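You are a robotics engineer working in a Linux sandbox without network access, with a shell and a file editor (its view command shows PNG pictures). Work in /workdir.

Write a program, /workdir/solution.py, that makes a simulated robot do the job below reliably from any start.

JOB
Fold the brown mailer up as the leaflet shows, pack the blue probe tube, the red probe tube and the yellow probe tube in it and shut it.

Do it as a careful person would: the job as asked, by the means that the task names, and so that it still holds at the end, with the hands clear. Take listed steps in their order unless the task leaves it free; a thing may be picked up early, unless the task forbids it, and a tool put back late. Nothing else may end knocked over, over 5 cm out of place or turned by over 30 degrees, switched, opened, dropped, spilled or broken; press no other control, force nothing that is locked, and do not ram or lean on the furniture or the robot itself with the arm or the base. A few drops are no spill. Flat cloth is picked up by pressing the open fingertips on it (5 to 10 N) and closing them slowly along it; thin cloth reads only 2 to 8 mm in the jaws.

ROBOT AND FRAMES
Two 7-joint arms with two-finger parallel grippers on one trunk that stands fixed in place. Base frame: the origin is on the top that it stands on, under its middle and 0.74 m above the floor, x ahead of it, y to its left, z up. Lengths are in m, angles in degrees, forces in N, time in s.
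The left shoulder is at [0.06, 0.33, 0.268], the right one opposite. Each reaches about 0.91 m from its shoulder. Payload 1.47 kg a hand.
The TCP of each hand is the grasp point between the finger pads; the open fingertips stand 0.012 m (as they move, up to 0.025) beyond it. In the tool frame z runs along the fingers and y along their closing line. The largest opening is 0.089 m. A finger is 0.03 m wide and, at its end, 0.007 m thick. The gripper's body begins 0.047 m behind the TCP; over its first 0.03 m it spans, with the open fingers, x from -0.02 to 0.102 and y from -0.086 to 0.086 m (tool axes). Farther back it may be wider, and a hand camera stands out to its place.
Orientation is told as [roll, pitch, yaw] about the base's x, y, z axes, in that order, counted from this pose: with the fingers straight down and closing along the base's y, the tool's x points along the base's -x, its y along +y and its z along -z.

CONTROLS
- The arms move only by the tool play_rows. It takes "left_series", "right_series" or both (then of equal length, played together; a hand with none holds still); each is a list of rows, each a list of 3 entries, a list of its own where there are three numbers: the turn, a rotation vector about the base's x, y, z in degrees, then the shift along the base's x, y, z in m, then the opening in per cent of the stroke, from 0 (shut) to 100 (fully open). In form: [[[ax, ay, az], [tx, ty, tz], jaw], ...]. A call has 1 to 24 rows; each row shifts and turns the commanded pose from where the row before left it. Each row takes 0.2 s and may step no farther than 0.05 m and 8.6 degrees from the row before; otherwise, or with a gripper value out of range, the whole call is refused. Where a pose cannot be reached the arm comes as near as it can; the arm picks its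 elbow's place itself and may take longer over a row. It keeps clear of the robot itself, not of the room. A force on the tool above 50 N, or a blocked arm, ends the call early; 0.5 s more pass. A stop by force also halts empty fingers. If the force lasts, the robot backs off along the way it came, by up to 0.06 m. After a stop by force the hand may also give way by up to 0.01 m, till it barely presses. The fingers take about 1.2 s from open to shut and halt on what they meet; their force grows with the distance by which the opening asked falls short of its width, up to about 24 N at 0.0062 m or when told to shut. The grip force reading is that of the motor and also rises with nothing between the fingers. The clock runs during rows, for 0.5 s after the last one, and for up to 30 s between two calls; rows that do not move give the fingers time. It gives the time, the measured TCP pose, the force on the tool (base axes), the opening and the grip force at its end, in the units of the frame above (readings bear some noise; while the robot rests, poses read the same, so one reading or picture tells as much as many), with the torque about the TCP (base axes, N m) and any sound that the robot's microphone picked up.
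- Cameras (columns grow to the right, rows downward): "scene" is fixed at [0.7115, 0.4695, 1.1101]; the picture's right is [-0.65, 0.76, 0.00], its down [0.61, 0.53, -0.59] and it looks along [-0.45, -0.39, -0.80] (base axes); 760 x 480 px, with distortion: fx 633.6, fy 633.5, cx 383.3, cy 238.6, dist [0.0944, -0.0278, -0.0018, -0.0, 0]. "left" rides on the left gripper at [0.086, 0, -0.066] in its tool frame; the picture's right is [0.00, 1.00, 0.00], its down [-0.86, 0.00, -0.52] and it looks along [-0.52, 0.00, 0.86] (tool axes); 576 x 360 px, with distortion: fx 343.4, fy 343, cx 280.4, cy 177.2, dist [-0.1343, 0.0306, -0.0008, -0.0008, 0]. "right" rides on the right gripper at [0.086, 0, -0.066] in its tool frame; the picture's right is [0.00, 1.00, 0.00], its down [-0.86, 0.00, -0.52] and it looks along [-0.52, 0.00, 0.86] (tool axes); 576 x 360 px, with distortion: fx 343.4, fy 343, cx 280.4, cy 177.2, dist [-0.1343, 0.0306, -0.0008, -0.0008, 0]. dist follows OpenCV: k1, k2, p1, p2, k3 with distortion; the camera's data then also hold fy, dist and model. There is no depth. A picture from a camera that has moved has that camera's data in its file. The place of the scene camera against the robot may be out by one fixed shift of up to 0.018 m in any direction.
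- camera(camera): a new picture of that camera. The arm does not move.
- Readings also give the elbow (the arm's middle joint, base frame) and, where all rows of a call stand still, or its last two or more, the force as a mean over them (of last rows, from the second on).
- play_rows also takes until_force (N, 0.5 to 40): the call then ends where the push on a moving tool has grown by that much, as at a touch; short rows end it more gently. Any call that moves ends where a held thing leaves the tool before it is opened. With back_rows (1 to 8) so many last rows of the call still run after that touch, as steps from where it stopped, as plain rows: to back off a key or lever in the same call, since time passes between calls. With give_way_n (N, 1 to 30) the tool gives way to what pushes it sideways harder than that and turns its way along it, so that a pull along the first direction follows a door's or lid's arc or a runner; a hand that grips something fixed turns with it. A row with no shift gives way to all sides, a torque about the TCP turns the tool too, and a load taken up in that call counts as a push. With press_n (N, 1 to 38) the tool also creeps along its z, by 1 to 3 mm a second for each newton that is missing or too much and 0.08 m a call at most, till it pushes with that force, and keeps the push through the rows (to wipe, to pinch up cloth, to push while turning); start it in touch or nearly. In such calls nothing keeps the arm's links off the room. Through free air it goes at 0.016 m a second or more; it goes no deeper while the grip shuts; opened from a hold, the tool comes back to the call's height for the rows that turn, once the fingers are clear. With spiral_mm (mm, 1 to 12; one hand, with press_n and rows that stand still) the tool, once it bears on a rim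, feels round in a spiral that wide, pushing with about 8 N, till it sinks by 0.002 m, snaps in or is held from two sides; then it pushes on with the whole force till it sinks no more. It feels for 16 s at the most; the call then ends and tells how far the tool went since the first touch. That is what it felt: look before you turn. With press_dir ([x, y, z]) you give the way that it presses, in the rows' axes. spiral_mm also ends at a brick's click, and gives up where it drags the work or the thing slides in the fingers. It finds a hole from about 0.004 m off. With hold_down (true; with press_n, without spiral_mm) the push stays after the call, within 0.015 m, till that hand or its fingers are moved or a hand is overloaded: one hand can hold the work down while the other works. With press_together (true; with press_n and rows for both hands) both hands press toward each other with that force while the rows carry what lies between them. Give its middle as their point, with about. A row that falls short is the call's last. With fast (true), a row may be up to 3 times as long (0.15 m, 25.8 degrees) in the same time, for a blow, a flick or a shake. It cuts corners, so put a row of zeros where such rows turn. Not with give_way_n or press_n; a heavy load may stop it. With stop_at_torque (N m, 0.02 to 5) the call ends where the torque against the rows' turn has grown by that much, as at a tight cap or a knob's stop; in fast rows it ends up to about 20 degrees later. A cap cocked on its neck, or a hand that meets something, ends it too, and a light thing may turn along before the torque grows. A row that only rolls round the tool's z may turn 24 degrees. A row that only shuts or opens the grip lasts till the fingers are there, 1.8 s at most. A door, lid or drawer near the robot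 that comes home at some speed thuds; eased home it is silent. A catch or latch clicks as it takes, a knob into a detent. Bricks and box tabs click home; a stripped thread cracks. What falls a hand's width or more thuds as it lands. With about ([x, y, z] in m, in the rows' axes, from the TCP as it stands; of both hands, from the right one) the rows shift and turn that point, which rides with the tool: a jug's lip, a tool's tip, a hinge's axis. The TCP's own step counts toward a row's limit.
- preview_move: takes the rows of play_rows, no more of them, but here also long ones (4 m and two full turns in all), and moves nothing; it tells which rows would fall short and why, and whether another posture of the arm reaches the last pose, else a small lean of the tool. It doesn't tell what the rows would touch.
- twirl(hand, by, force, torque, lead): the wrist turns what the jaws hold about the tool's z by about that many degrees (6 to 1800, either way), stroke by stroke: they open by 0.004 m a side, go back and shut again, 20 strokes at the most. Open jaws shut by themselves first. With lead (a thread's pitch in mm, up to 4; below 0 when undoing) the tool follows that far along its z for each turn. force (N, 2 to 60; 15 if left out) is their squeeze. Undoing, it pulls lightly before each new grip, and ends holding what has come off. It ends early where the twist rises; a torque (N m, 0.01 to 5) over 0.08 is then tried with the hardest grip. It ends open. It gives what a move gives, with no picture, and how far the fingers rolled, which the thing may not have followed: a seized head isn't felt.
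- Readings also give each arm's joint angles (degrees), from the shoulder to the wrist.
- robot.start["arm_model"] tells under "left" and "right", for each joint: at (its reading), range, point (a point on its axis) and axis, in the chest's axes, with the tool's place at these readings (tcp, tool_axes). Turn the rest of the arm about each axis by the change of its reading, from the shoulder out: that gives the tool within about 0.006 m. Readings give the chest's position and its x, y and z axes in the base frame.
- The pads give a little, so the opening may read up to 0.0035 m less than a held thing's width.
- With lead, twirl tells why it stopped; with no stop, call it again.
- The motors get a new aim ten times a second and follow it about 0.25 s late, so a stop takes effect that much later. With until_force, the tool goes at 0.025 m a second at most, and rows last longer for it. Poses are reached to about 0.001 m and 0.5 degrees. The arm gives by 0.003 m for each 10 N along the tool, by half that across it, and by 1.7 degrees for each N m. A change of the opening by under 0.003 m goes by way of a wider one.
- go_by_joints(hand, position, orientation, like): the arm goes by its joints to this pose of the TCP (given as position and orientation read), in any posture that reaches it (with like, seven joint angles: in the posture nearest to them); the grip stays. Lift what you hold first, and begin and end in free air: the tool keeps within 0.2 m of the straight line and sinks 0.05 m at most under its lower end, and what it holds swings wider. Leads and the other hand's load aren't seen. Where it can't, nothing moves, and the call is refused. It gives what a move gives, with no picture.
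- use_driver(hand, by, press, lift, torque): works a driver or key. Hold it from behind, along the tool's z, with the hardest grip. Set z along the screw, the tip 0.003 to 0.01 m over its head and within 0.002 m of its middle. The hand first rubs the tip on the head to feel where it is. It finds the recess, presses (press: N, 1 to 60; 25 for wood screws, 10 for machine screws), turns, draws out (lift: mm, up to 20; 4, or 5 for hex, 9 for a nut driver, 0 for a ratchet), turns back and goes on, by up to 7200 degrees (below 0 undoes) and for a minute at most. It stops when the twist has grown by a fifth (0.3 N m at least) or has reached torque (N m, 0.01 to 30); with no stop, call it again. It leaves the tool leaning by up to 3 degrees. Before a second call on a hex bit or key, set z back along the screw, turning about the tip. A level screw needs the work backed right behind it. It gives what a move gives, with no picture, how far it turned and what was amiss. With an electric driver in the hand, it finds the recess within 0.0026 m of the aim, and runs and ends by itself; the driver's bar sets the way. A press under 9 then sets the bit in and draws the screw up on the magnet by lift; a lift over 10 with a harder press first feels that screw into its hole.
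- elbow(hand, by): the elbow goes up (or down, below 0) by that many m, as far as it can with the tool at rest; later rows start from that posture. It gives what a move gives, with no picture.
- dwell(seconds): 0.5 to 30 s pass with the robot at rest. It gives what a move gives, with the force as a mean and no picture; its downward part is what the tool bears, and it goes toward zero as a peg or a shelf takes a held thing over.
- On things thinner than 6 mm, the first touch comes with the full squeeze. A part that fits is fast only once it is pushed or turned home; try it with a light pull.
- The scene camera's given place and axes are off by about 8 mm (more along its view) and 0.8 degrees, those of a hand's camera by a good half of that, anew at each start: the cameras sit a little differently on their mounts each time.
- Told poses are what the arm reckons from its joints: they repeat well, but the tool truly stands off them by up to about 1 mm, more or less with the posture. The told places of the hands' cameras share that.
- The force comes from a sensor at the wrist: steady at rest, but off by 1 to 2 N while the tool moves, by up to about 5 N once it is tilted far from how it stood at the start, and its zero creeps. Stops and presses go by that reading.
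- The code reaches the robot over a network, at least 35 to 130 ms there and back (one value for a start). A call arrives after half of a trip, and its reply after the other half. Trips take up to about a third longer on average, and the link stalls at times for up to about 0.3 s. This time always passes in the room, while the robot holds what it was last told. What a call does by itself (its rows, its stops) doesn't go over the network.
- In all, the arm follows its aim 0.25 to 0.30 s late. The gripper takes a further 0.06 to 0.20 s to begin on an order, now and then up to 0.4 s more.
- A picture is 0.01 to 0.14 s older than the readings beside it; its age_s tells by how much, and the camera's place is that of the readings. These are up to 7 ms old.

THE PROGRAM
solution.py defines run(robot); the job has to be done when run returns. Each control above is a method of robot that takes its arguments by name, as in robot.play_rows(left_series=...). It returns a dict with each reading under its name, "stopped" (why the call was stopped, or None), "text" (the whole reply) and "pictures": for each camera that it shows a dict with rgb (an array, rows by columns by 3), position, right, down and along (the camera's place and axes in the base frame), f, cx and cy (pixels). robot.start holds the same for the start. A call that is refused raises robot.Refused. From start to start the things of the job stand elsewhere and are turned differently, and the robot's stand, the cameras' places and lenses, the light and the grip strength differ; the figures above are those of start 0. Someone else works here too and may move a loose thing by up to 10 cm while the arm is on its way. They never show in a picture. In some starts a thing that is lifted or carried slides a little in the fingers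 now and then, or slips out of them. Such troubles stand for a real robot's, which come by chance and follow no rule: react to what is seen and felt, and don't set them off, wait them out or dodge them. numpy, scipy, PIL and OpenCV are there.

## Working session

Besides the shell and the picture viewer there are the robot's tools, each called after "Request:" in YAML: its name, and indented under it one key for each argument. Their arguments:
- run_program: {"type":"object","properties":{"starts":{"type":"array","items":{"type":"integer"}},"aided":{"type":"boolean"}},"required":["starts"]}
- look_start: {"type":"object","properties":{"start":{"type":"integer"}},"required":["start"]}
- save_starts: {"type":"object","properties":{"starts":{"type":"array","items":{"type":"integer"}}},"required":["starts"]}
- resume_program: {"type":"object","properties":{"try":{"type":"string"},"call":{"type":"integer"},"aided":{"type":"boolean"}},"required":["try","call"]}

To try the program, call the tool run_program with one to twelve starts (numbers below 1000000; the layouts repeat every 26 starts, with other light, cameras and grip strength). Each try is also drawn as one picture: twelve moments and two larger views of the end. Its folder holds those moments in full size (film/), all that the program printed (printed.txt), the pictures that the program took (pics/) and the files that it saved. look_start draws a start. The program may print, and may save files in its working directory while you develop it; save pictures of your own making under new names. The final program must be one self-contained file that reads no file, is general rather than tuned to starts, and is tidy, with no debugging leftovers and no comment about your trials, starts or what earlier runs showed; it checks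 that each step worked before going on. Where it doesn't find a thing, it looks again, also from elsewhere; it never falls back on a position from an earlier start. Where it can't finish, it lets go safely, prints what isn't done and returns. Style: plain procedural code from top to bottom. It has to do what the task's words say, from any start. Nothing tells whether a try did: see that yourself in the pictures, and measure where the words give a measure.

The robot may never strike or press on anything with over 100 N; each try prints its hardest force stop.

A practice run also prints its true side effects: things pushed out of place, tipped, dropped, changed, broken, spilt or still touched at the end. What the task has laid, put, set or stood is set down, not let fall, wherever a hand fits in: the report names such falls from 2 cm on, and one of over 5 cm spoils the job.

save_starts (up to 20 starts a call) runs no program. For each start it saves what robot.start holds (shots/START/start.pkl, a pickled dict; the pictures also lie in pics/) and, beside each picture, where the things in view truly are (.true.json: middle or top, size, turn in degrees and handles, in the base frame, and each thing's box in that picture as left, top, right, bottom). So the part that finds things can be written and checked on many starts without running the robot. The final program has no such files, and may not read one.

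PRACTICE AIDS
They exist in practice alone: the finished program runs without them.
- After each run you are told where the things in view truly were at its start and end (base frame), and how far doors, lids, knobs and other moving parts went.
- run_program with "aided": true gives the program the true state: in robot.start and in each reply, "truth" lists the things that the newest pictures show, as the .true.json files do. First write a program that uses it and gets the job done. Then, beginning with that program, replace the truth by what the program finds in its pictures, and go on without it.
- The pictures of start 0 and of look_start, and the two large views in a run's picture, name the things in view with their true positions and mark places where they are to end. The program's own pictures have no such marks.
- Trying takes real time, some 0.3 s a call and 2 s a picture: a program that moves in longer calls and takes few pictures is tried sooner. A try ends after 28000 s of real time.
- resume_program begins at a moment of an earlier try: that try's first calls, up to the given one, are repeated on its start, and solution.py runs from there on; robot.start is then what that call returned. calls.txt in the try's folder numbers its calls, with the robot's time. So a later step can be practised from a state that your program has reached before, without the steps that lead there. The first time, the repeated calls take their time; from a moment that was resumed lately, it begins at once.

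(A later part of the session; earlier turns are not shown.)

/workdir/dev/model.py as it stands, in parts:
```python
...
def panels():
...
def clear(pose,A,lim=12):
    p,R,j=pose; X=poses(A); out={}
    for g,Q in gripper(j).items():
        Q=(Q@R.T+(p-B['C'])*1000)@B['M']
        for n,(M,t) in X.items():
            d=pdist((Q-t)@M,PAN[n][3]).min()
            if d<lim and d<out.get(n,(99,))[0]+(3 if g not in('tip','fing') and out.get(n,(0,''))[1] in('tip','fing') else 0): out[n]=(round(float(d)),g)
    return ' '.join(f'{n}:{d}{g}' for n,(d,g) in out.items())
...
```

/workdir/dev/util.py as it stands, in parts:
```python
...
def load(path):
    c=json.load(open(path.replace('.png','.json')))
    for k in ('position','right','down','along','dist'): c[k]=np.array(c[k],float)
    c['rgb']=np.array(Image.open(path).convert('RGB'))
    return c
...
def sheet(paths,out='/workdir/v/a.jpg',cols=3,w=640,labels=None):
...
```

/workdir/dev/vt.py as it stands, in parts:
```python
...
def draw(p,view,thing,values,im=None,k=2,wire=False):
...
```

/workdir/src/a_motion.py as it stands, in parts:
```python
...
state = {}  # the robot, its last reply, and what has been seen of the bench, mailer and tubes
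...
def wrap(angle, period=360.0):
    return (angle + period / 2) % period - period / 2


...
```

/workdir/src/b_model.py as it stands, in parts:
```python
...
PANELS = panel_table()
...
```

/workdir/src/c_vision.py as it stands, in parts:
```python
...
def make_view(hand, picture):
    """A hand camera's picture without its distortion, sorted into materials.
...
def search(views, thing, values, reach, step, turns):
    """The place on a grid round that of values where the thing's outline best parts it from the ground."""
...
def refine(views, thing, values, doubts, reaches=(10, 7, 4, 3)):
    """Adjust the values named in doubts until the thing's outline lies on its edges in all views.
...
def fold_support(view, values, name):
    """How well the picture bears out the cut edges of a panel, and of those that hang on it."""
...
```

View /workdir/v/a.jpg

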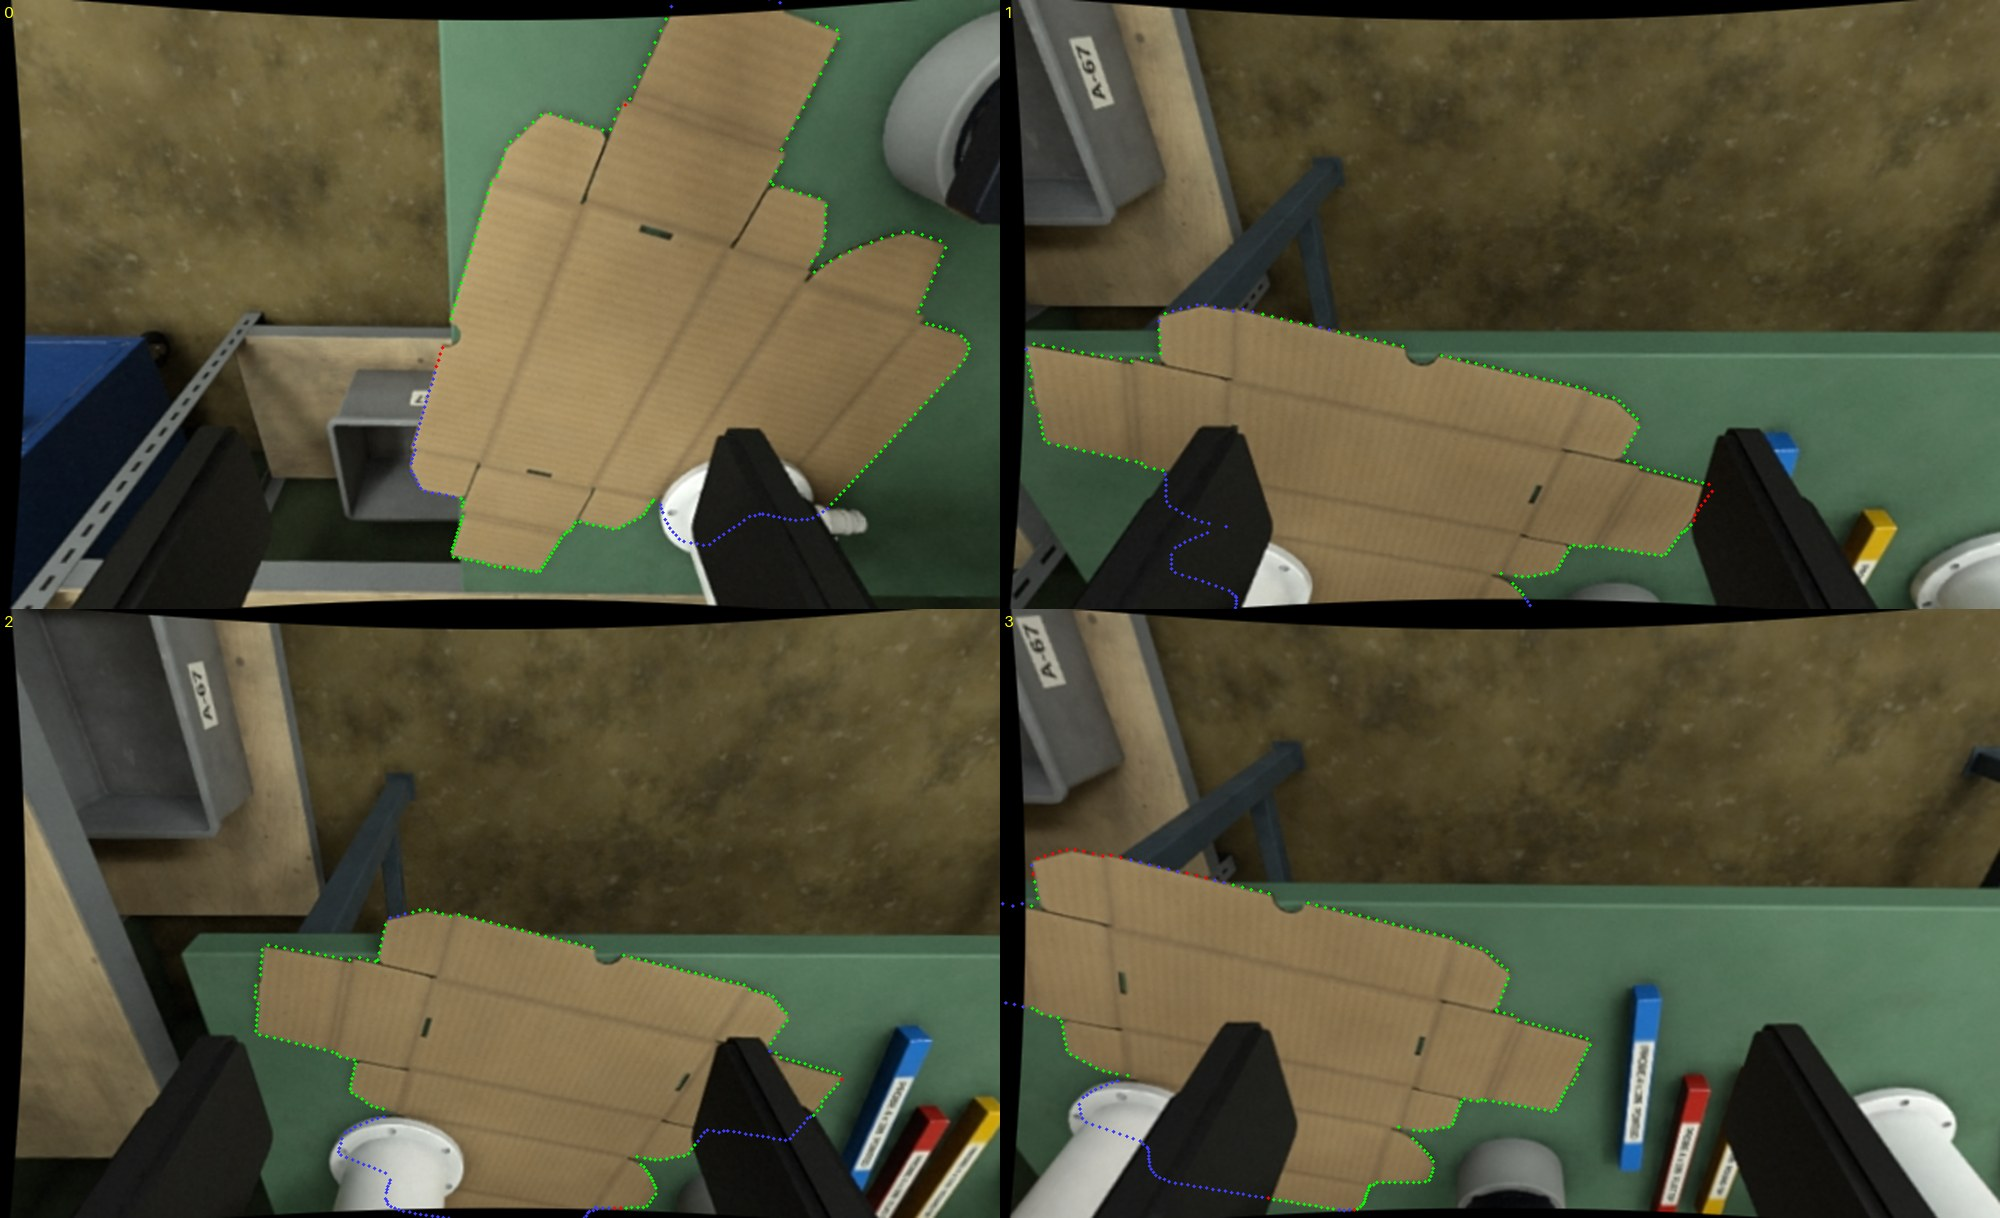

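```bash
cd /workdir; cat >> src/c_vision.py <<'E'


# ---------------------------------------------------------------- seeing the mailer

PLACE = ("x", "y", "yaw")
PLACE_DOUBTS = {"x": 8, "y": 8, "yaw": 4}


def fit_mailer(view, watched, reach):
    """Find the mailer within reach of where it should be, and the folds of the watched panels."""
    values = {**state["mounts"], **state["folds"], **dict(zip(PLACE, state["place"]))}
    doubts = {**PLACE_DOUBTS, **{name: 2.5 for name in PANELS if state["folds"][name] > 20 and name[0] not in SIDE_WALL},
              "lid": 1.0, "tuck": 1.0}
    if reach > 30:
        values = search([view], "mailer", values, reach, 9, np.arange(-1, 1.01, 0.1) * reach / 3)
    values = search([view], "mailer", values, 16, 4, np.arange(-6, 7, 2.0))
    settled = refine([view], "mailer", values, doubts)[0]
    for name, angles in watched.items():
        support = [fold_support(view, {**settled, name: angle}, name) for angle in angles]
        if max(support) > 2:
            settled[name] = values[name] = angles[np.argmax(support)]
    return refine([view], "mailer", {**values, **{key: settled[key] for key in PLACE}}, doubts, (7, 4, 3))


SIDE_WALL = ("outer wall", "wall top", "inner wall")
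E
cat > dev/v2.py <<'E'
from vt import *
M=pickle.load(open('/workdir/v/mounts.pkl','rb')); ims=[]; lab=[]
def short(k): return k if isinstance(k, str) else ''.join(w[0] for w in k[0].split()) + '+-'[k[1] < 0]
show=sys.argv[2:]
for d in sorted(glob.glob('/workdir/runs/'+sys.argv[1])):
  for f in sorted(glob.glob(d+'/look*.pkl')):
    l=pickle.load(open(f,'rb'))
    if l['kind'] not in('mailer','lid','inside'): continue
    state.clear(); state.update(l['prior']); state['mounts']=M[d.split('start')[1]]; h,p=l['pics'][0]; t0=time.time(); view=make_view(h,p)
    T=l['true']; F=state['folds']; W={}
    for sd in(1,-1):
        if sd in state['locked']: F['outer wall',sd]=89.5;F['wall top',sd]=84;F['inner wall',sd]=95.5
        else:
            if F['back']>60 and abs(wrap(state['place'][2]-(0 if sd>0 else 205)))<30: W['front ear',sd]=W['back ear',sd]=np.arange(-6,125,3.)
        if len(state['locked'])==2 and F['lid']<50: W['wing',sd]=np.arange(-6,125,3.)
    if F['back']<20: W['front']=np.arange(0,110,3.)
    elif abs(wrap(state['place'][2]+90))<30: W['back']=np.arange(0,110,3.)
    if l['kind']=='lid' and F['lid']<50: W['tuck']=np.arange(-6,100,3.)
    v,sh,sd=fit_mailer(view,W,16 if np.linalg.norm((T['place']-state['place'])[:2])<16 else 120)
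    e=np.array([v[k] for k in PLACE])-T['place']; e[2]=wrap(e[2])
    bad=[f"{short(k)} {v[k]:.0f}/{T['folds'][k]:.0f}"+('' if k in T['seen'] else '?') for k in PANELS if (k in W or k in sd) and abs(v[k]-T['folds'][k])>(3 if k in T['seen'] else 12)]
    tag=d[-11:].strip('/')[:3]+'_'+d.split('start')[1]+'.'+f[-6:-4]
    print(tag,l['kind'][0],'%4.0f'%state['place'][2],*['%4.1f'%x for x in e],'sh %.2f'%sh,'sd',*['%.1f'%sd[k] for k in PLACE],*bad,'%.1fs'%(time.time()-t0))
    if tag in show: ims.append(draw(p,view,'mailer',v,wire=True)); lab.append(tag)
if ims: sheet(ims,cols=2,w=1000,labels=lab)
E
cd dev; python3 v2.py '04[78]_*'
```

```text
047_5.01 m    2  1.1  1.0 -0.7 sh 0.93 sd 0.3 0.4 0.1 be+ 90/0? 0.1s
047_5.02 m  205 -0.4  0.7 -0.1 sh 0.91 sd 0.3 0.2 0.1 0.3s
047_5.03 m  205 -0.1  0.3  0.2 sh 0.92 sd 0.4 0.2 0.1 be- -3/85 0.3s
047_5.04 m  205  0.4  0.1 -0.0 sh 0.95 sd 0.3 0.2 0.1 0.3s
047_5.05 m  205  0.6  0.3 -0.1 sh 0.96 sd 0.3 0.2 0.2 0.3s
047_5.06 m    0  0.5  1.5 -0.1 sh 0.95 sd 0.3 0.5 0.2 w- 123/92 0.3s
047_5.07 m    0  0.5  1.0 -0.3 sh 0.96 sd 0.3 0.7 0.3 w+ 81/3? w- 123/92 0.3s
047_5.10 m    3  0.1  1.3 -0.3 sh 0.95 sd 0.3 0.4 0.2 w- 117/92 0.3s
047_5.13 i    3 -0.6 -0.4 -0.3 sh 0.86 sd 0.2 0.7 0.1 w- 96/92 0.3s
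047_5.14 i    3 -0.7 -0.4 -0.3 sh 0.84 sd 0.2 0.7 0.1 w- 97/92 0.3s
047_5.18 i    3 -0.7 -0.2 -0.3 sh 0.88 sd 0.2 0.7 0.1 w- 96/92 0.3s
047_5.19 i    3 -0.7 -0.3 -0.2 sh 0.85 sd 0.2 0.7 0.2 w- 98/92 0.3s
047_5.23 i    3 -0.6 -0.1 -0.3 sh 0.87 sd 0.2 0.7 0.1 w- 96/92 0.3s
047_5.24 m   90 -0.1  1.3 -0.4 sh 0.96 sd 0.2 0.2 0.2 0.3s
047_5.25 l   90 -0.4  1.3 -0.2 sh 0.61 sd 0.8 0.4 0.1 w- 98/92 0.3s
047_5.26 l   90 -0.7 -10.6 -0.4 sh 0.33 sd 0.8 0.4 0.2 back 82/87 tuck 57/53 w+ 123/83 w- 114/92 0.3s
047_5.27 l   90 -0.3  1.7 -0.2 sh 0.78 sd 0.8 0.4 0.1 0.1s
047_5.28 m   90  0.4  1.4 -0.1 sh 0.98 sd 0.2 0.2 0.1 w+ 83/89 0.1s
048_11.02 m  100  1.5  1.2 -0.6 sh 0.84 sd 0.3 0.4 0.2 0.4s
048_11.03 m  102 -0.5  1.4 -0.4 sh 0.92 sd 0.2 0.3 0.1 0.2s
048_11.04 m  102 -0.6  1.0 -0.2 sh 0.98 sd 0.2 0.4 0.1 0.2s
048_11.05 m  -90 -0.7  0.2 -0.2 sh 0.85 sd 0.3 0.3 0.1 0.2s
048_11.06 m  -90 -0.9 -0.4  0.0 sh 0.92 sd 0.2 0.4 0.1 0.2s
048_11.07 m    0 -1.0  0.0  0.1 sh 0.91 sd 0.4 0.4 0.1 0.3s
048_11.08 m   -1  0.7 -0.1  0.2 sh 0.94 sd 0.4 0.3 0.1 fe+ 87/92 be+ 84/-0? 0.3s
048_11.09 m    0 -0.0  0.2 -0.6 sh 0.87 sd 0.5 0.3 0.1 fe+ 87/92 be+ 90/-0? 0.3s
048_11.10 m    1  0.5 -0.0  0.2 sh 0.95 sd 0.3 0.4 0.1 be+ 90/-0? 0.1s
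048_11.11 m  205 -0.7 -1.2 -0.0 sh 0.96 sd 0.4 0.2 0.1 be+ 90/-0? 0.3s
048_11.12 m  205 -0.5 -0.9 -0.1 sh 0.95 sd 0.3 0.2 0.1 be+ 90/-0? fe- 84/80 0.3s
048_11.13 m  206  3.6  1.8 -0.4 sh 0.72 sd 0.4 0.3 0.1 be+ 90/-0? be- 84/89 0.3s
048_19.02 m   75  2.2  0.1 -0.0 sh 0.73 sd 0.4 0.4 0.2 0.4s
048_19.03 m   78  2.5  0.7 -0.9 sh 0.70 sd 0.4 0.5 0.2 0.2s
048_19.04 m   78  0.3  0.1 -0.3 sh 0.84 sd 0.2 0.4 0.1 front 56/81 0.2s
048_19.05 m  -90  0.1  0.9 -0.7 sh 0.81 sd 0.3 0.3 0.1 0.2s
048_19.06 m  -90  0.6 -0.1 -0.6 sh 0.75 sd 0.2 0.5 0.1 back 56/82 0.2s
048_19.07 m    0  0.1  0.6 -0.1 sh 0.91 sd 0.5 0.4 0.1 0.3s
048_19.08 m    0  1.3  0.7 -0.7 sh 0.94 sd 0.4 0.3 0.1 fe+ 90/93 be+ 84/-0? 0.3s
048_19.09 m    2  1.1  1.4 -0.2 sh 0.88 sd 0.5 0.3 0.1 fe+ 90/93 be+ 87/-0? 0.3s
048_19.10 m    2  0.4  1.2  0.3 sh 0.67 sd 0.5 0.4 0.1 fe+ 25/87 be+ 88/85 0.3s
048_19.11 m    1  1.3  0.6  0.1 sh 0.96 sd 0.2 0.4 0.1 fe+ 48/87 be+ 46/85? 0.3s
048_2.02 m   74  1.8  1.1  0.1 sh 0.82 sd 0.4 0.4 0.1 0.5s
048_2.03 m   77  0.8  1.1  0.2 sh 0.78 sd 0.4 0.5 0.1 0.2s
048_2.04 m   78 -0.0  0.5 -0.0 sh 0.74 sd 0.3 0.3 0.1 0.2s
048_2.05 m   78  0.0  0.1  0.3 sh 0.86 sd 0.2 0.4 0.1 0.2s
048_2.06 m  -90 -1.0  1.0 -0.1 sh 0.88 sd 0.3 0.3 0.1 0.2s
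048_2.07 m  -90 -0.6  2.0  0.5 sh 0.92 sd 0.2 0.5 0.1 0.2s
048_2.08 m    0 -0.7  0.3  0.3 sh 0.92 sd 0.4 0.3 0.1 0.3s
048_2.09 m    0  0.8  0.3 -0.2 sh 0.90 sd 0.3 0.3 0.1 fe+ 87/93 be+ 84/-0? 0.3s
048_2.10 m    2  1.0  0.7 -0.2 sh 0.87 sd 0.4 0.3 0.1 be+ 87/-0? 0.3s
048_2.11 m    2  1.2  0.8 -0.3 sh 0.95 sd 0.3 0.3 0.1 be+ 90/-0? 0.1s
048_21.02 m   74 -0.1  0.4 -0.3 sh 0.86 sd 0.3 0.3 0.1 0.4s
048_21.03 m   76  0.4  0.5 -0.3 sh 0.82 sd 0.3 0.4 0.1 0.2s
048_21.04 m   76 -0.3  0.5 -0.0 sh 0.88 sd 0.2 0.4 0.1 0.2s
048_21.05 m  -90 -1.3  0.4  0.2 sh 0.87 sd 0.3 0.3 0.1 0.2s
048_21.06 m  -90 -0.8  0.4 -0.3 sh 0.89 sd 0.2 0.5 0.1 0.2s
048_21.07 m    0 -1.5  0.1  0.3 sh 0.90 sd 0.3 0.4 0.1 0.3s
048_21.08 m    0 -0.2  0.6 -0.0 sh 0.91 sd 0.4 0.3 0.1 fe+ 87/91 be+ 84/-0? 0.3s
048_21.09 m    1  0.2  0.7 -0.2 sh 0.87 sd 0.5 0.3 0.1 fe+ 87/91 be+ 87/-0? 0.3s
048_21.10 m    2  0.2  0.1 -0.2 sh 0.95 sd 0.3 0.4 0.1 be+ 90/-0? 0.1s
048_21.11 m  205  0.3 -0.2  0.5 sh 0.93 sd 0.5 0.3 0.1 0.3s
048_21.12 m  205  0.1 -0.1  0.3 sh 0.91 sd 0.4 0.2 0.1 fe- 81/-1? 0.3s
048_21.13 m  206  0.6 -0.1 -0.2 sh 0.97 sd 0.3 0.2 0.1 fe- 90/-1? be- 90/-0? 0.3s
048_21.14 m  206  0.2 -0.3 -0.3 sh 0.96 sd 0.3 0.2 0.2 fe- 90/-1? be- 90/-0? 0.3s
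048_21.15 m    0  1.0  1.3 -0.2 sh 0.95 sd 0.3 0.7 0.3 w- 87/91 0.3s
048_21.16 m    0  0.1 -0.2 -0.1 sh 0.94 sd 0.3 0.7 0.3 w+ 81/4? w- 69/91 0.3s
048_21.20 i    3 -0.8  0.0 -0.1 sh 0.92 sd 0.2 0.8 0.1 w- 96/91 0.3s
048_21.21 i    3 -0.9 -0.7 -0.0 sh 0.91 sd 0.2 0.8 0.1 w- 98/91 0.3s
048_21.26 i    3 -0.9 -0.5 -0.1 sh 0.89 sd 0.2 0.8 0.1 w- 98/91 0.3s
048_21.27 i    3 -1.0 -0.1 -0.1 sh 0.91 sd 0.2 0.8 0.1 w- 98/91 0.3s
048_21.32 i    3 -1.0 -0.2 -0.1 sh 0.91 sd 0.2 0.8 0.1 w- 98/91 0.3s
048_21.33 m   90 -0.0  1.4  0.2 sh 0.96 sd 0.2 0.2 0.2 0.3s
048_21.34 l   90 -0.5  0.3  0.0 sh 0.61 sd 1.1 0.3 0.2 w- 96/91 0.3s
048_21.35 l   90 24.5  1.2 -0.5 sh 0.54 sd 1.3 0.4 0.2 back 77/85 lid -2/1 tuck 63/55 w- 54/91 0.3s
048_21.36 l   91  0.8  1.5 -0.5 sh 0.78 sd 0.9 0.4 0.1 0.1s
048_21.37 m   91 -0.4  1.0 -0.4 sh 0.98 sd 0.2 0.3 0.1 w+ 83/89 0.2s
```

```bash
cd /workdir; ls; wc -l src/*.py; cat b.sh; cat x.sh; ls dev runs | head -150
```

```text
__pycache__
b.sh
dev
last.sh
mk.sh
pics
runs
shots
solution.py
src
start0
v
x.sh
  211 src/a_motion.py
  110 src/b_model.py
  249 src/c_vision.py
  516 src/d_steps.py
  116 src/z_truth.py
 1202 total
#!/bin/bash
# b.sh [last step] [run dir] [resume step]: development build
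cd /workdir; cat ${PARTS:-src/a_motion.py src/b_model.py src/d_steps.py src/z_truth.py} > solution.py
echo "LAST = ${1:-99}" >> solution.py
if [ -n "$2" ]; then python3 -c "
import pickle,glob
f=glob.glob('runs/$2/**/step$3.pkl',recursive=True)[0]; b=open(f,'rb').read()
open('solution.py','a').write('RESUME = %r\n'%b); print('resume at call',pickle.loads(b)['call'])"; else echo "RESUME = None" >> solution.py; fi
python3 -m py_compile solution.py
#!/bin/bash
cd /workdir; cat src/a_motion.py src/b_model.py src/d_steps.py src/z_truth.py dev/xlib.py dev/$1.py > solution.py; python3 -m py_compile solution.py
dev:
col.py
col2.py
dry.py
dry2.py
e1.py
e10.py
e11.py
e12.py
e13.py
e14.py
e15.py
e16.py
e17.py
e18.py
e19.py
e2.py
e20.py
e21.py
e22.py
e23.py
e24.py
e25.py
e26.py
e3.py
e30.py
e4.py
e5.py
e6.py
e7.py
e8.py
e9.py
g1.py
g2.py
gap.py
ik.py
kin.py
lib0.py
lib1.py
lib2.py
m1.py
m2.py
model.py
o1.py
o2.py
p1.py
pl.py
t1.py
util.py
v1.py
v2.py
vt.py
wing.py
x1.py
x2.py
x3.py
x4.py
xlib.py

runs:
003_start5
004_start5
005_start5
006_start5
007_start5
008_start5
009_start5
010_start5
011_start5
012_start5
013_start3
014_start5
015_start5
016_start5
017_start5
018_start5
019_start5
020_start5
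021_start5
022_start5
023_start5
024_start5
025_start5
026_start5
027_start5
028_start5
029_start5
030_start5
031_start5
032_start5
033_start5
034_start5
035_start5
036_start5
037_start5
038_start5
039_start5
040_start10
040_start11
040_start15
040_start17
040_start2
040_start21
041_start2
041_start21
041_start5
042_start2
042_start21
042_start5
043_start15
043_start2
043_start21
043_start5
044_start5
045_start5
046_start5
047_start5
048_start11
048_start19
048_start2
048_start21
049_start19
050_start19
051_start19
```

```bash
cd /workdir; cat src/a_motion.py src/b_model.py
```

```text
"""Fold the brown mailer up, pack the three probe tubes in it and shut it.

The right hand turns the mailer on the bench, holds it down and packs the tubes; the left hand
looks and folds. Lengths are in mm and angles in degrees. A hand's pose is (TCP, tool axes,
opening). The mailer's own axes are u (toward its front wall), v (along its length) and z (up).
"""
import re

import cv2
import numpy as np
from scipy.spatial.transform import Rotation

UP = np.array([0.0, 0.0, 1.0])
FINGERS_DOWN = np.diag([-1.0, 1.0, -1.0])
STROKE = 88.8
CAMERA_IN_TOOL = np.array([86.0, 0.0, -66.0])
ARM_BASE = {"left": np.array([60.0, 330.0]), "right": np.array([60.0, -330.0])}
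# Where each hand waits, and the elbow-up posture that it takes there.
REST = {"left": ((510, 220, 330), (14, -3, 0, 104, 0, 79, 14)),
        "right": ((420, -220, 250), (17, -19, 0, 132, 0, 66, 17))}
# The middle of the range of directions into which each wrist can turn its camera.
WRIST_MIDDLE = {"left": -30.0, "right": 70.0}

state = {}  # the robot, its last reply, and what has been seen of the bench, mailer and tubes


class Trouble(Exception):
    """A step did not go as planned."""


# ---------------------------------------------------------------- geometry

def cs(angle):
    return np.cos(np.radians(angle)), np.sin(np.radians(angle))


def wrap(angle, period=360.0):
    return (angle + period / 2) % period - period / 2


def unit(vector):
    return np.asarray(vector, float) / np.linalg.norm(vector)


def spin(axis, angle):
    return Rotation.from_rotvec(unit(axis) * angle, degrees=True).as_matrix()


def lean(azimuth, tilt):
    """The direction that leans from upright by tilt toward azimuth."""
    (ca, sa), (ct, st) = cs(azimuth), cs(tilt)
    return np.array([ca * st, sa * st, ct])


def tool_axes(back, camera):
    """Tool axes with the wrist toward back and the hand's camera toward camera."""
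    z = -unit(back)
    x = unit(camera - z * np.dot(camera, z))
    return np.stack([x, np.cross(z, x), z], 1)


def fingertips(point, axes, opening=0.0, x=0.0):
    """The pose that puts the fingers' ends (x along their width) at point."""
    beyond = np.sqrt(55.0 ** 2 - (opening / 2 - 9) ** 2) - 30
    return point - axes @ (x, 0, beyond), axes, opening


def moved(pose, shift=(0, 0, 0), back=0.0, opening=None):
    """A pose shifted, drawn back along its fingers, or with another opening."""
    return pose[0] + shift - pose[1][:, 2] * back, pose[1], pose[2] if opening is None else opening


def box_frame(place=None):
    x, y, yaw = state["place"] if place is None else place
    c, s = cs(yaw)
    return np.array([x, y, 0.0]), np.array([[s, c, 0], [-c, s, 0], [0, 0, 1.0]])


def at(u, v, z):
    origin, axes = box_frame()
    return origin + axes @ (u, v, z)


def along_box(u, v, z):
    return box_frame()[1] @ (u, v, z)


def tool(back, camera):
    """tool_axes, for directions given in the mailer's axes."""
    return tool_axes(along_box(*back), along_box(*camera))


# ---------------------------------------------------------------- moving the arms

def pose_of(hand):
    reply = state["reply"]
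    turn = Rotation.from_euler("xyz", reply[hand + "_orientation"], degrees=True).as_matrix()
    return np.array(reply[hand + "_position"]) * 1000, turn @ FINGERS_DOWN, state[hand + " opening"]


def opening_of(hand):
    return state["reply"][hand + "_opening"] * 1000


def call(control, **arguments):
    robot = state["robot"]
    try:
        reply = getattr(robot, control)(**arguments)
    except robot.Refused as refusal:
        raise Trouble(f"{control} was refused: {refusal}")
    state["reply"] = reply
    state["clicks"] += "click" in reply["text"]
    return reply


def in_steps(start, way, step, turn):
    """The poses of way, with as many between them as keep each row short."""
    poses = []
    for goal in way:
        twist = Rotation.from_matrix(goal[1] @ start[1].T).as_rotvec()
        count = max(np.linalg.norm(goal[0] - start[0]) / step, np.degrees(np.linalg.norm(twist)) / turn, 1)
        for k in np.linspace(0, 1, int(np.ceil(count)) + 1)[1:]:
            poses.append((start[0] + k * (goal[0] - start[0]),
                          Rotation.from_rotvec(k * twist).as_matrix() @ start[1], goal[2]))
        start = goal
    return poses


def move(hand, way, step=30.0, turn=8.4, **options):
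    """Lead a hand through the poses of way. Returns True if until_force ended it at a touch."""
    while way:
        start = pose_of(hand)
        poses = in_steps(start, way, step, turn)
        batch, way = poses[:24], poses[24:]
        rows = [[Rotation.from_matrix(b[1] @ a[1].T).as_rotvec(degrees=True).tolist(),
                 ((b[0] - a[0]) / 1000).tolist(), float(np.clip(100 * b[2] / STROKE, 0, 100))]
                for a, b in zip([start] + batch, batch)]
        reply = call("play_rows", **{hand + "_series": rows}, **options)
        text = reply["text"]
        stop = re.search(r"stopped in row (\d+)[^\n]*", text)
        row = min(int(stop.group(1)), len(batch)) if stop else len(batch)
        state[hand + " opening"] = batch[row - 1][2]
        if stop and "held thing left" in stop.group(0):
            way = batch[row - 1:] + way
        elif stop and "as much as was asked" in stop.group(0):
            return True
        elif reply["stopped"] or "out of reach" in text:
            raise Trouble(f"the {hand} hand " + (stop.group(0) if stop else "could not reach its goal"))
    return False


def set_opening(hand, opening):
    move(hand, [moved(pose_of(hand), opening=opening)])


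def wait(seconds):
    call("dwell", seconds=seconds)


def lift(hand, height):
    pose = pose_of(hand)
    if pose[0][2] < height - 1:
        move(hand, [moved(pose, UP * (height - pose[0][2]))])


def camera_azimuth(hand, axes):
    middle = WRIST_MIDDLE[hand]
    return middle + wrap(np.degrees(np.arctan2(axes[1, 0], axes[0, 0])) - middle)


def travel(hand, goal, height):
    """Go up to height, across with the wrist turning the way that it can, and down to goal."""
    start = pose_of(hand)
    a, b = (moved(p, UP * max(0, height - p[0][2]), opening=goal[2]) for p in (start, goal))
    first, last = camera_azimuth(hand, a[1]), camera_azimuth(hand, b[1])
    way = [moved(a, opening=start[2]), b]
    if abs(last - first) > 100:
        halfway = tool_axes(-a[1][:, 2] - b[1][:, 2], lean((first + last) / 2, 90))
        way.insert(1, ((a[0] + b[0]) / 2, halfway, goal[2]))
        move(hand, way, step=48)
        raise_elbow(hand)
        way = []
    move(hand, way + [goal], step=48)


def raise_elbow(hand):
    call("elbow", hand=hand, by=0.3)


def go_to_rest(hand):
    """Bring a hand to where it waits; there the arm takes its usual posture again."""
    position, posture = REST[hand]
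    goal = (np.array(position, float), tool_axes(UP, lean(0, 90)), state[hand + " opening"])
    if np.linalg.norm(pose_of(hand)[0] - goal[0]) < 3:
        return
    lift(hand, 220)
    call("go_by_joints", hand=hand, position=(goal[0] / 1000).tolist(), orientation=[0, 0, 180], like=list(posture))


def press(hand, force, rows=5, stay=False):
    """Push straight down with force; with stay, keep pushing until the hand is moved again."""
    still = [[[0, 0, 0], [0, 0, 0], 100 * state[hand + " opening"] / STROKE]] * rows
    call("play_rows", **{hand + "_series": still}, press_n=force, press_dir=[0, 0, -1], hold_down=stay)


def touch_down(hand, pose, slack=5.0):
    """Come down to pose from above until the fingers touch, and check the height of the touch."""
    touched = move(hand, [moved(pose, UP * -8)], step=5, until_force=3)
    if not touched or abs(pose_of(hand)[0][2] - pose[0][2]) > slack:
        raise Trouble(f"the {hand} hand did not touch down at the expected height")


# ---------------------------------------------------------------- the mailer's shape

def panel_table():
    """For each panel: the panel that it hangs on, its hinge (point, axis) and its flat outline."""
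    notch = [(107.5 - 10 * np.cos(a), 10 * np.sin(a)) for a in np.linspace(-np.pi / 2, np.pi / 2, 7)]
    table = {
        "floor": (None, None, None, [(-49, -119), (49, -119), (49, 119), (-49, 119)]),
        "front": ("floor", (49, 0), (0, -1), [(49, -116), (107.5, -116), *notch, (107.5, 116), (49, 116)]),
        "back": ("floor", (-49, 0), (0, 1), [(-49, -116), (-108, -116), (-108, 116), (-49, 116)]),
        "lid": ("back", (-108, 0), (0, 1), [(-108, -108.5), (-203, -108.5), (-203, 108.5), (-108, 108.5)]),
        "tuck": ("lid", (-203, 0), (0, 1), [(-203, -104.5), (-236, -104.5), (-250, -98.5), (-256, -84.5),
                                            (-256, 84.5), (-250, 98.5), (-236, 104.5), (-203, 104.5)]),
    }
    ear = [(52, 116), (105, 116), (105, 138), (90, 161.5), (52, 161.5)]
    for side in (1, -1):
        for name, parent, hinge, outline in (
                ("front ear", "front", 116, ear),
                ("back ear", "back", 116, [(-u, v) for u, v in ear]),
                ("outer wall", "floor", 119, [(-51, 119), (51, 119), (51, 178), (-51, 178)]),
                ("wall top", ("outer wall", side), 178, [(-47, 178), (47, 178), (47, 185), (-47, 185)]),
                ("inner wall", ("wall top", side), 185, [(-47, 185), (47, 185), (44, 243.5), (9, 243.5), (9, 246),
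                                                         (-9, 246), (-9, 243.5), (-44, 243.5)]),
                ("wing", "lid", 108.5, [(-110, 108.5), (-114, 120), (-124, 134), (-138, 148), (-153, 159.5),
                                        (-180, 159.5), (-197, 108.5)])):
            table[name, side] = (parent, (0, side * hinge), (side, 0), [(u, side * v) for u, v in outline])
    return table


PANELS = panel_table()
CARD = 3.0
TUBE_LENGTH, TUBE_WIDTH = 204.0, 18.0


def panel_frames(folds):
    """Turn and shift that take each flat panel to its place in the mailer's axes."""
    frames = {"floor": (np.eye(3), np.zeros(3))}
    for name, (parent, point, axis, _) in PANELS.items():
        if parent:
            turn, shift = frames[parent]
            fold, hinge = spin((*axis, 0), folds[name]), np.array([*point, CARD / 2])
            frames[name] = (turn @ fold, shift + turn @ (hinge - fold @ hinge))
    return frames


def rim_samples(outline, spacing):
    """Points along a flat outline, and the outward direction at each."""
    corners = np.array(outline, float)
    following = np.roll(corners, -1, 0)
    sense = np.sign(np.sum(corners[:, 0] * following[:, 1] - corners[:, 1] * following[:, 0]))
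    points, outward = [], []
    for a, b in zip(corners, following):
        count = max(1, round(np.linalg.norm(b - a) / spacing))
        for k in (np.arange(count) + 0.5) / count:
            points.append([*(a + k * (b - a)), CARD / 2])
            outward.append(sense * unit([b[1] - a[1], a[0] - b[0], 0]))
    return np.array(points), np.array(outward)


def rim_points(folds, spacing=15.0):
    frames = panel_frames(folds)
    return np.concatenate([rim_samples(PANELS[name][3], spacing)[0] @ turn.T + shift
                           for name, (turn, shift) in frames.items()])


# ---------------------------------------------------------------- room to turn the mailer

def distance_to_tube(points, tube):
    axis = np.array(cs(tube[2]))
    offset = points[..., :2] - tube[:2]
    along = np.clip(offset @ axis, -TUBE_LENGTH / 2, TUBE_LENGTH / 2)
    return np.linalg.norm(offset - along[..., None] * axis, axis=-1) - TUBE_WIDTH / 2


def clearance(points, spots, yaw):
    """For each spot, the least gap that the mailer leaves there to the tubes, the robot and the shelf."""
    turned = points @ box_frame((0, 0, yaw))[1].T
    low = spots[:, None] + turned[turned[:, 2] < TUBE_WIDTH + 6, :2]
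    high = spots[:, None] + turned[turned[:, 2] > 8, :2]
    gaps = [distance_to_tube(low, tube).min(1) for tube in state["tubes"].values()]
    for centre, radius in ((ARM_BASE["left"], 86), ((0, 0), 52), ((50, 0), 32)):
        gaps.append(np.linalg.norm(high - centre, axis=2).min(1) - radius)
    gaps.append(state["bench left"] + 70 - spots[:, 1] - turned[:, 1].max())
    return np.min(gaps, 0)


def plan_turn(wish, yaw, v, later_folds):
    """The cheapest row of places that ends near wish at yaw, for a hand that holds the front wall at v."""
    start, edge = state["place"], state["bench front"]
    spots = np.array([(x, y) for x in np.arange(edge - 35, 160, -10.0) for y in np.arange(45, 310, 10.0)])
    yaws = np.linspace(start[2], yaw, int(abs(yaw - start[2]) / 7.5) + 2)
    yaws = np.concatenate([[start[2]] * 3, yaws, [yaw] * 3])
    points = rim_points(state["folds"], 24)
    steps = np.sum((spots[:, None] - spots) ** 2, 2) / 40
    cost, came_from = np.sum((spots - start[:2]) ** 2, 1) / 40, []
    for angle in yaws:
        grip = spots + (box_frame((0, 0, angle))[1] @ (49, v, 0))[:2]
        cost = cost + 4 * np.maximum(0, 12 - clearance(points, spots, angle))
        cost += 50 * np.maximum(0, np.linalg.norm(grip - ARM_BASE["right"], axis=1) - 675)
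        came_from.append(np.argmin(cost + steps, 1))
        cost = np.min(cost + steps, 1)
    cost += 3 * np.linalg.norm(spots - wish, axis=1)
    cost += 60 * np.maximum(0, 12 - clearance(np.concatenate([points, rim_points(later_folds)]), spots, yaw))
    cost[np.abs(edge - 110 - spots[:, 0]) > 46] = np.inf
    chain = [np.argmin(cost)]
    for choice in came_from[::-1]:
        chain.append(choice[chain[-1]])
    places = np.column_stack([spots[chain[::-1]], [*yaws, yaw]])
    places[1:-1] = (places[:-2] + 2 * places[1:-1] + places[2:]) / 4
    return [place for place, before in zip(places, [start, *places]) if np.abs(place - before).max() > 0.1]
```

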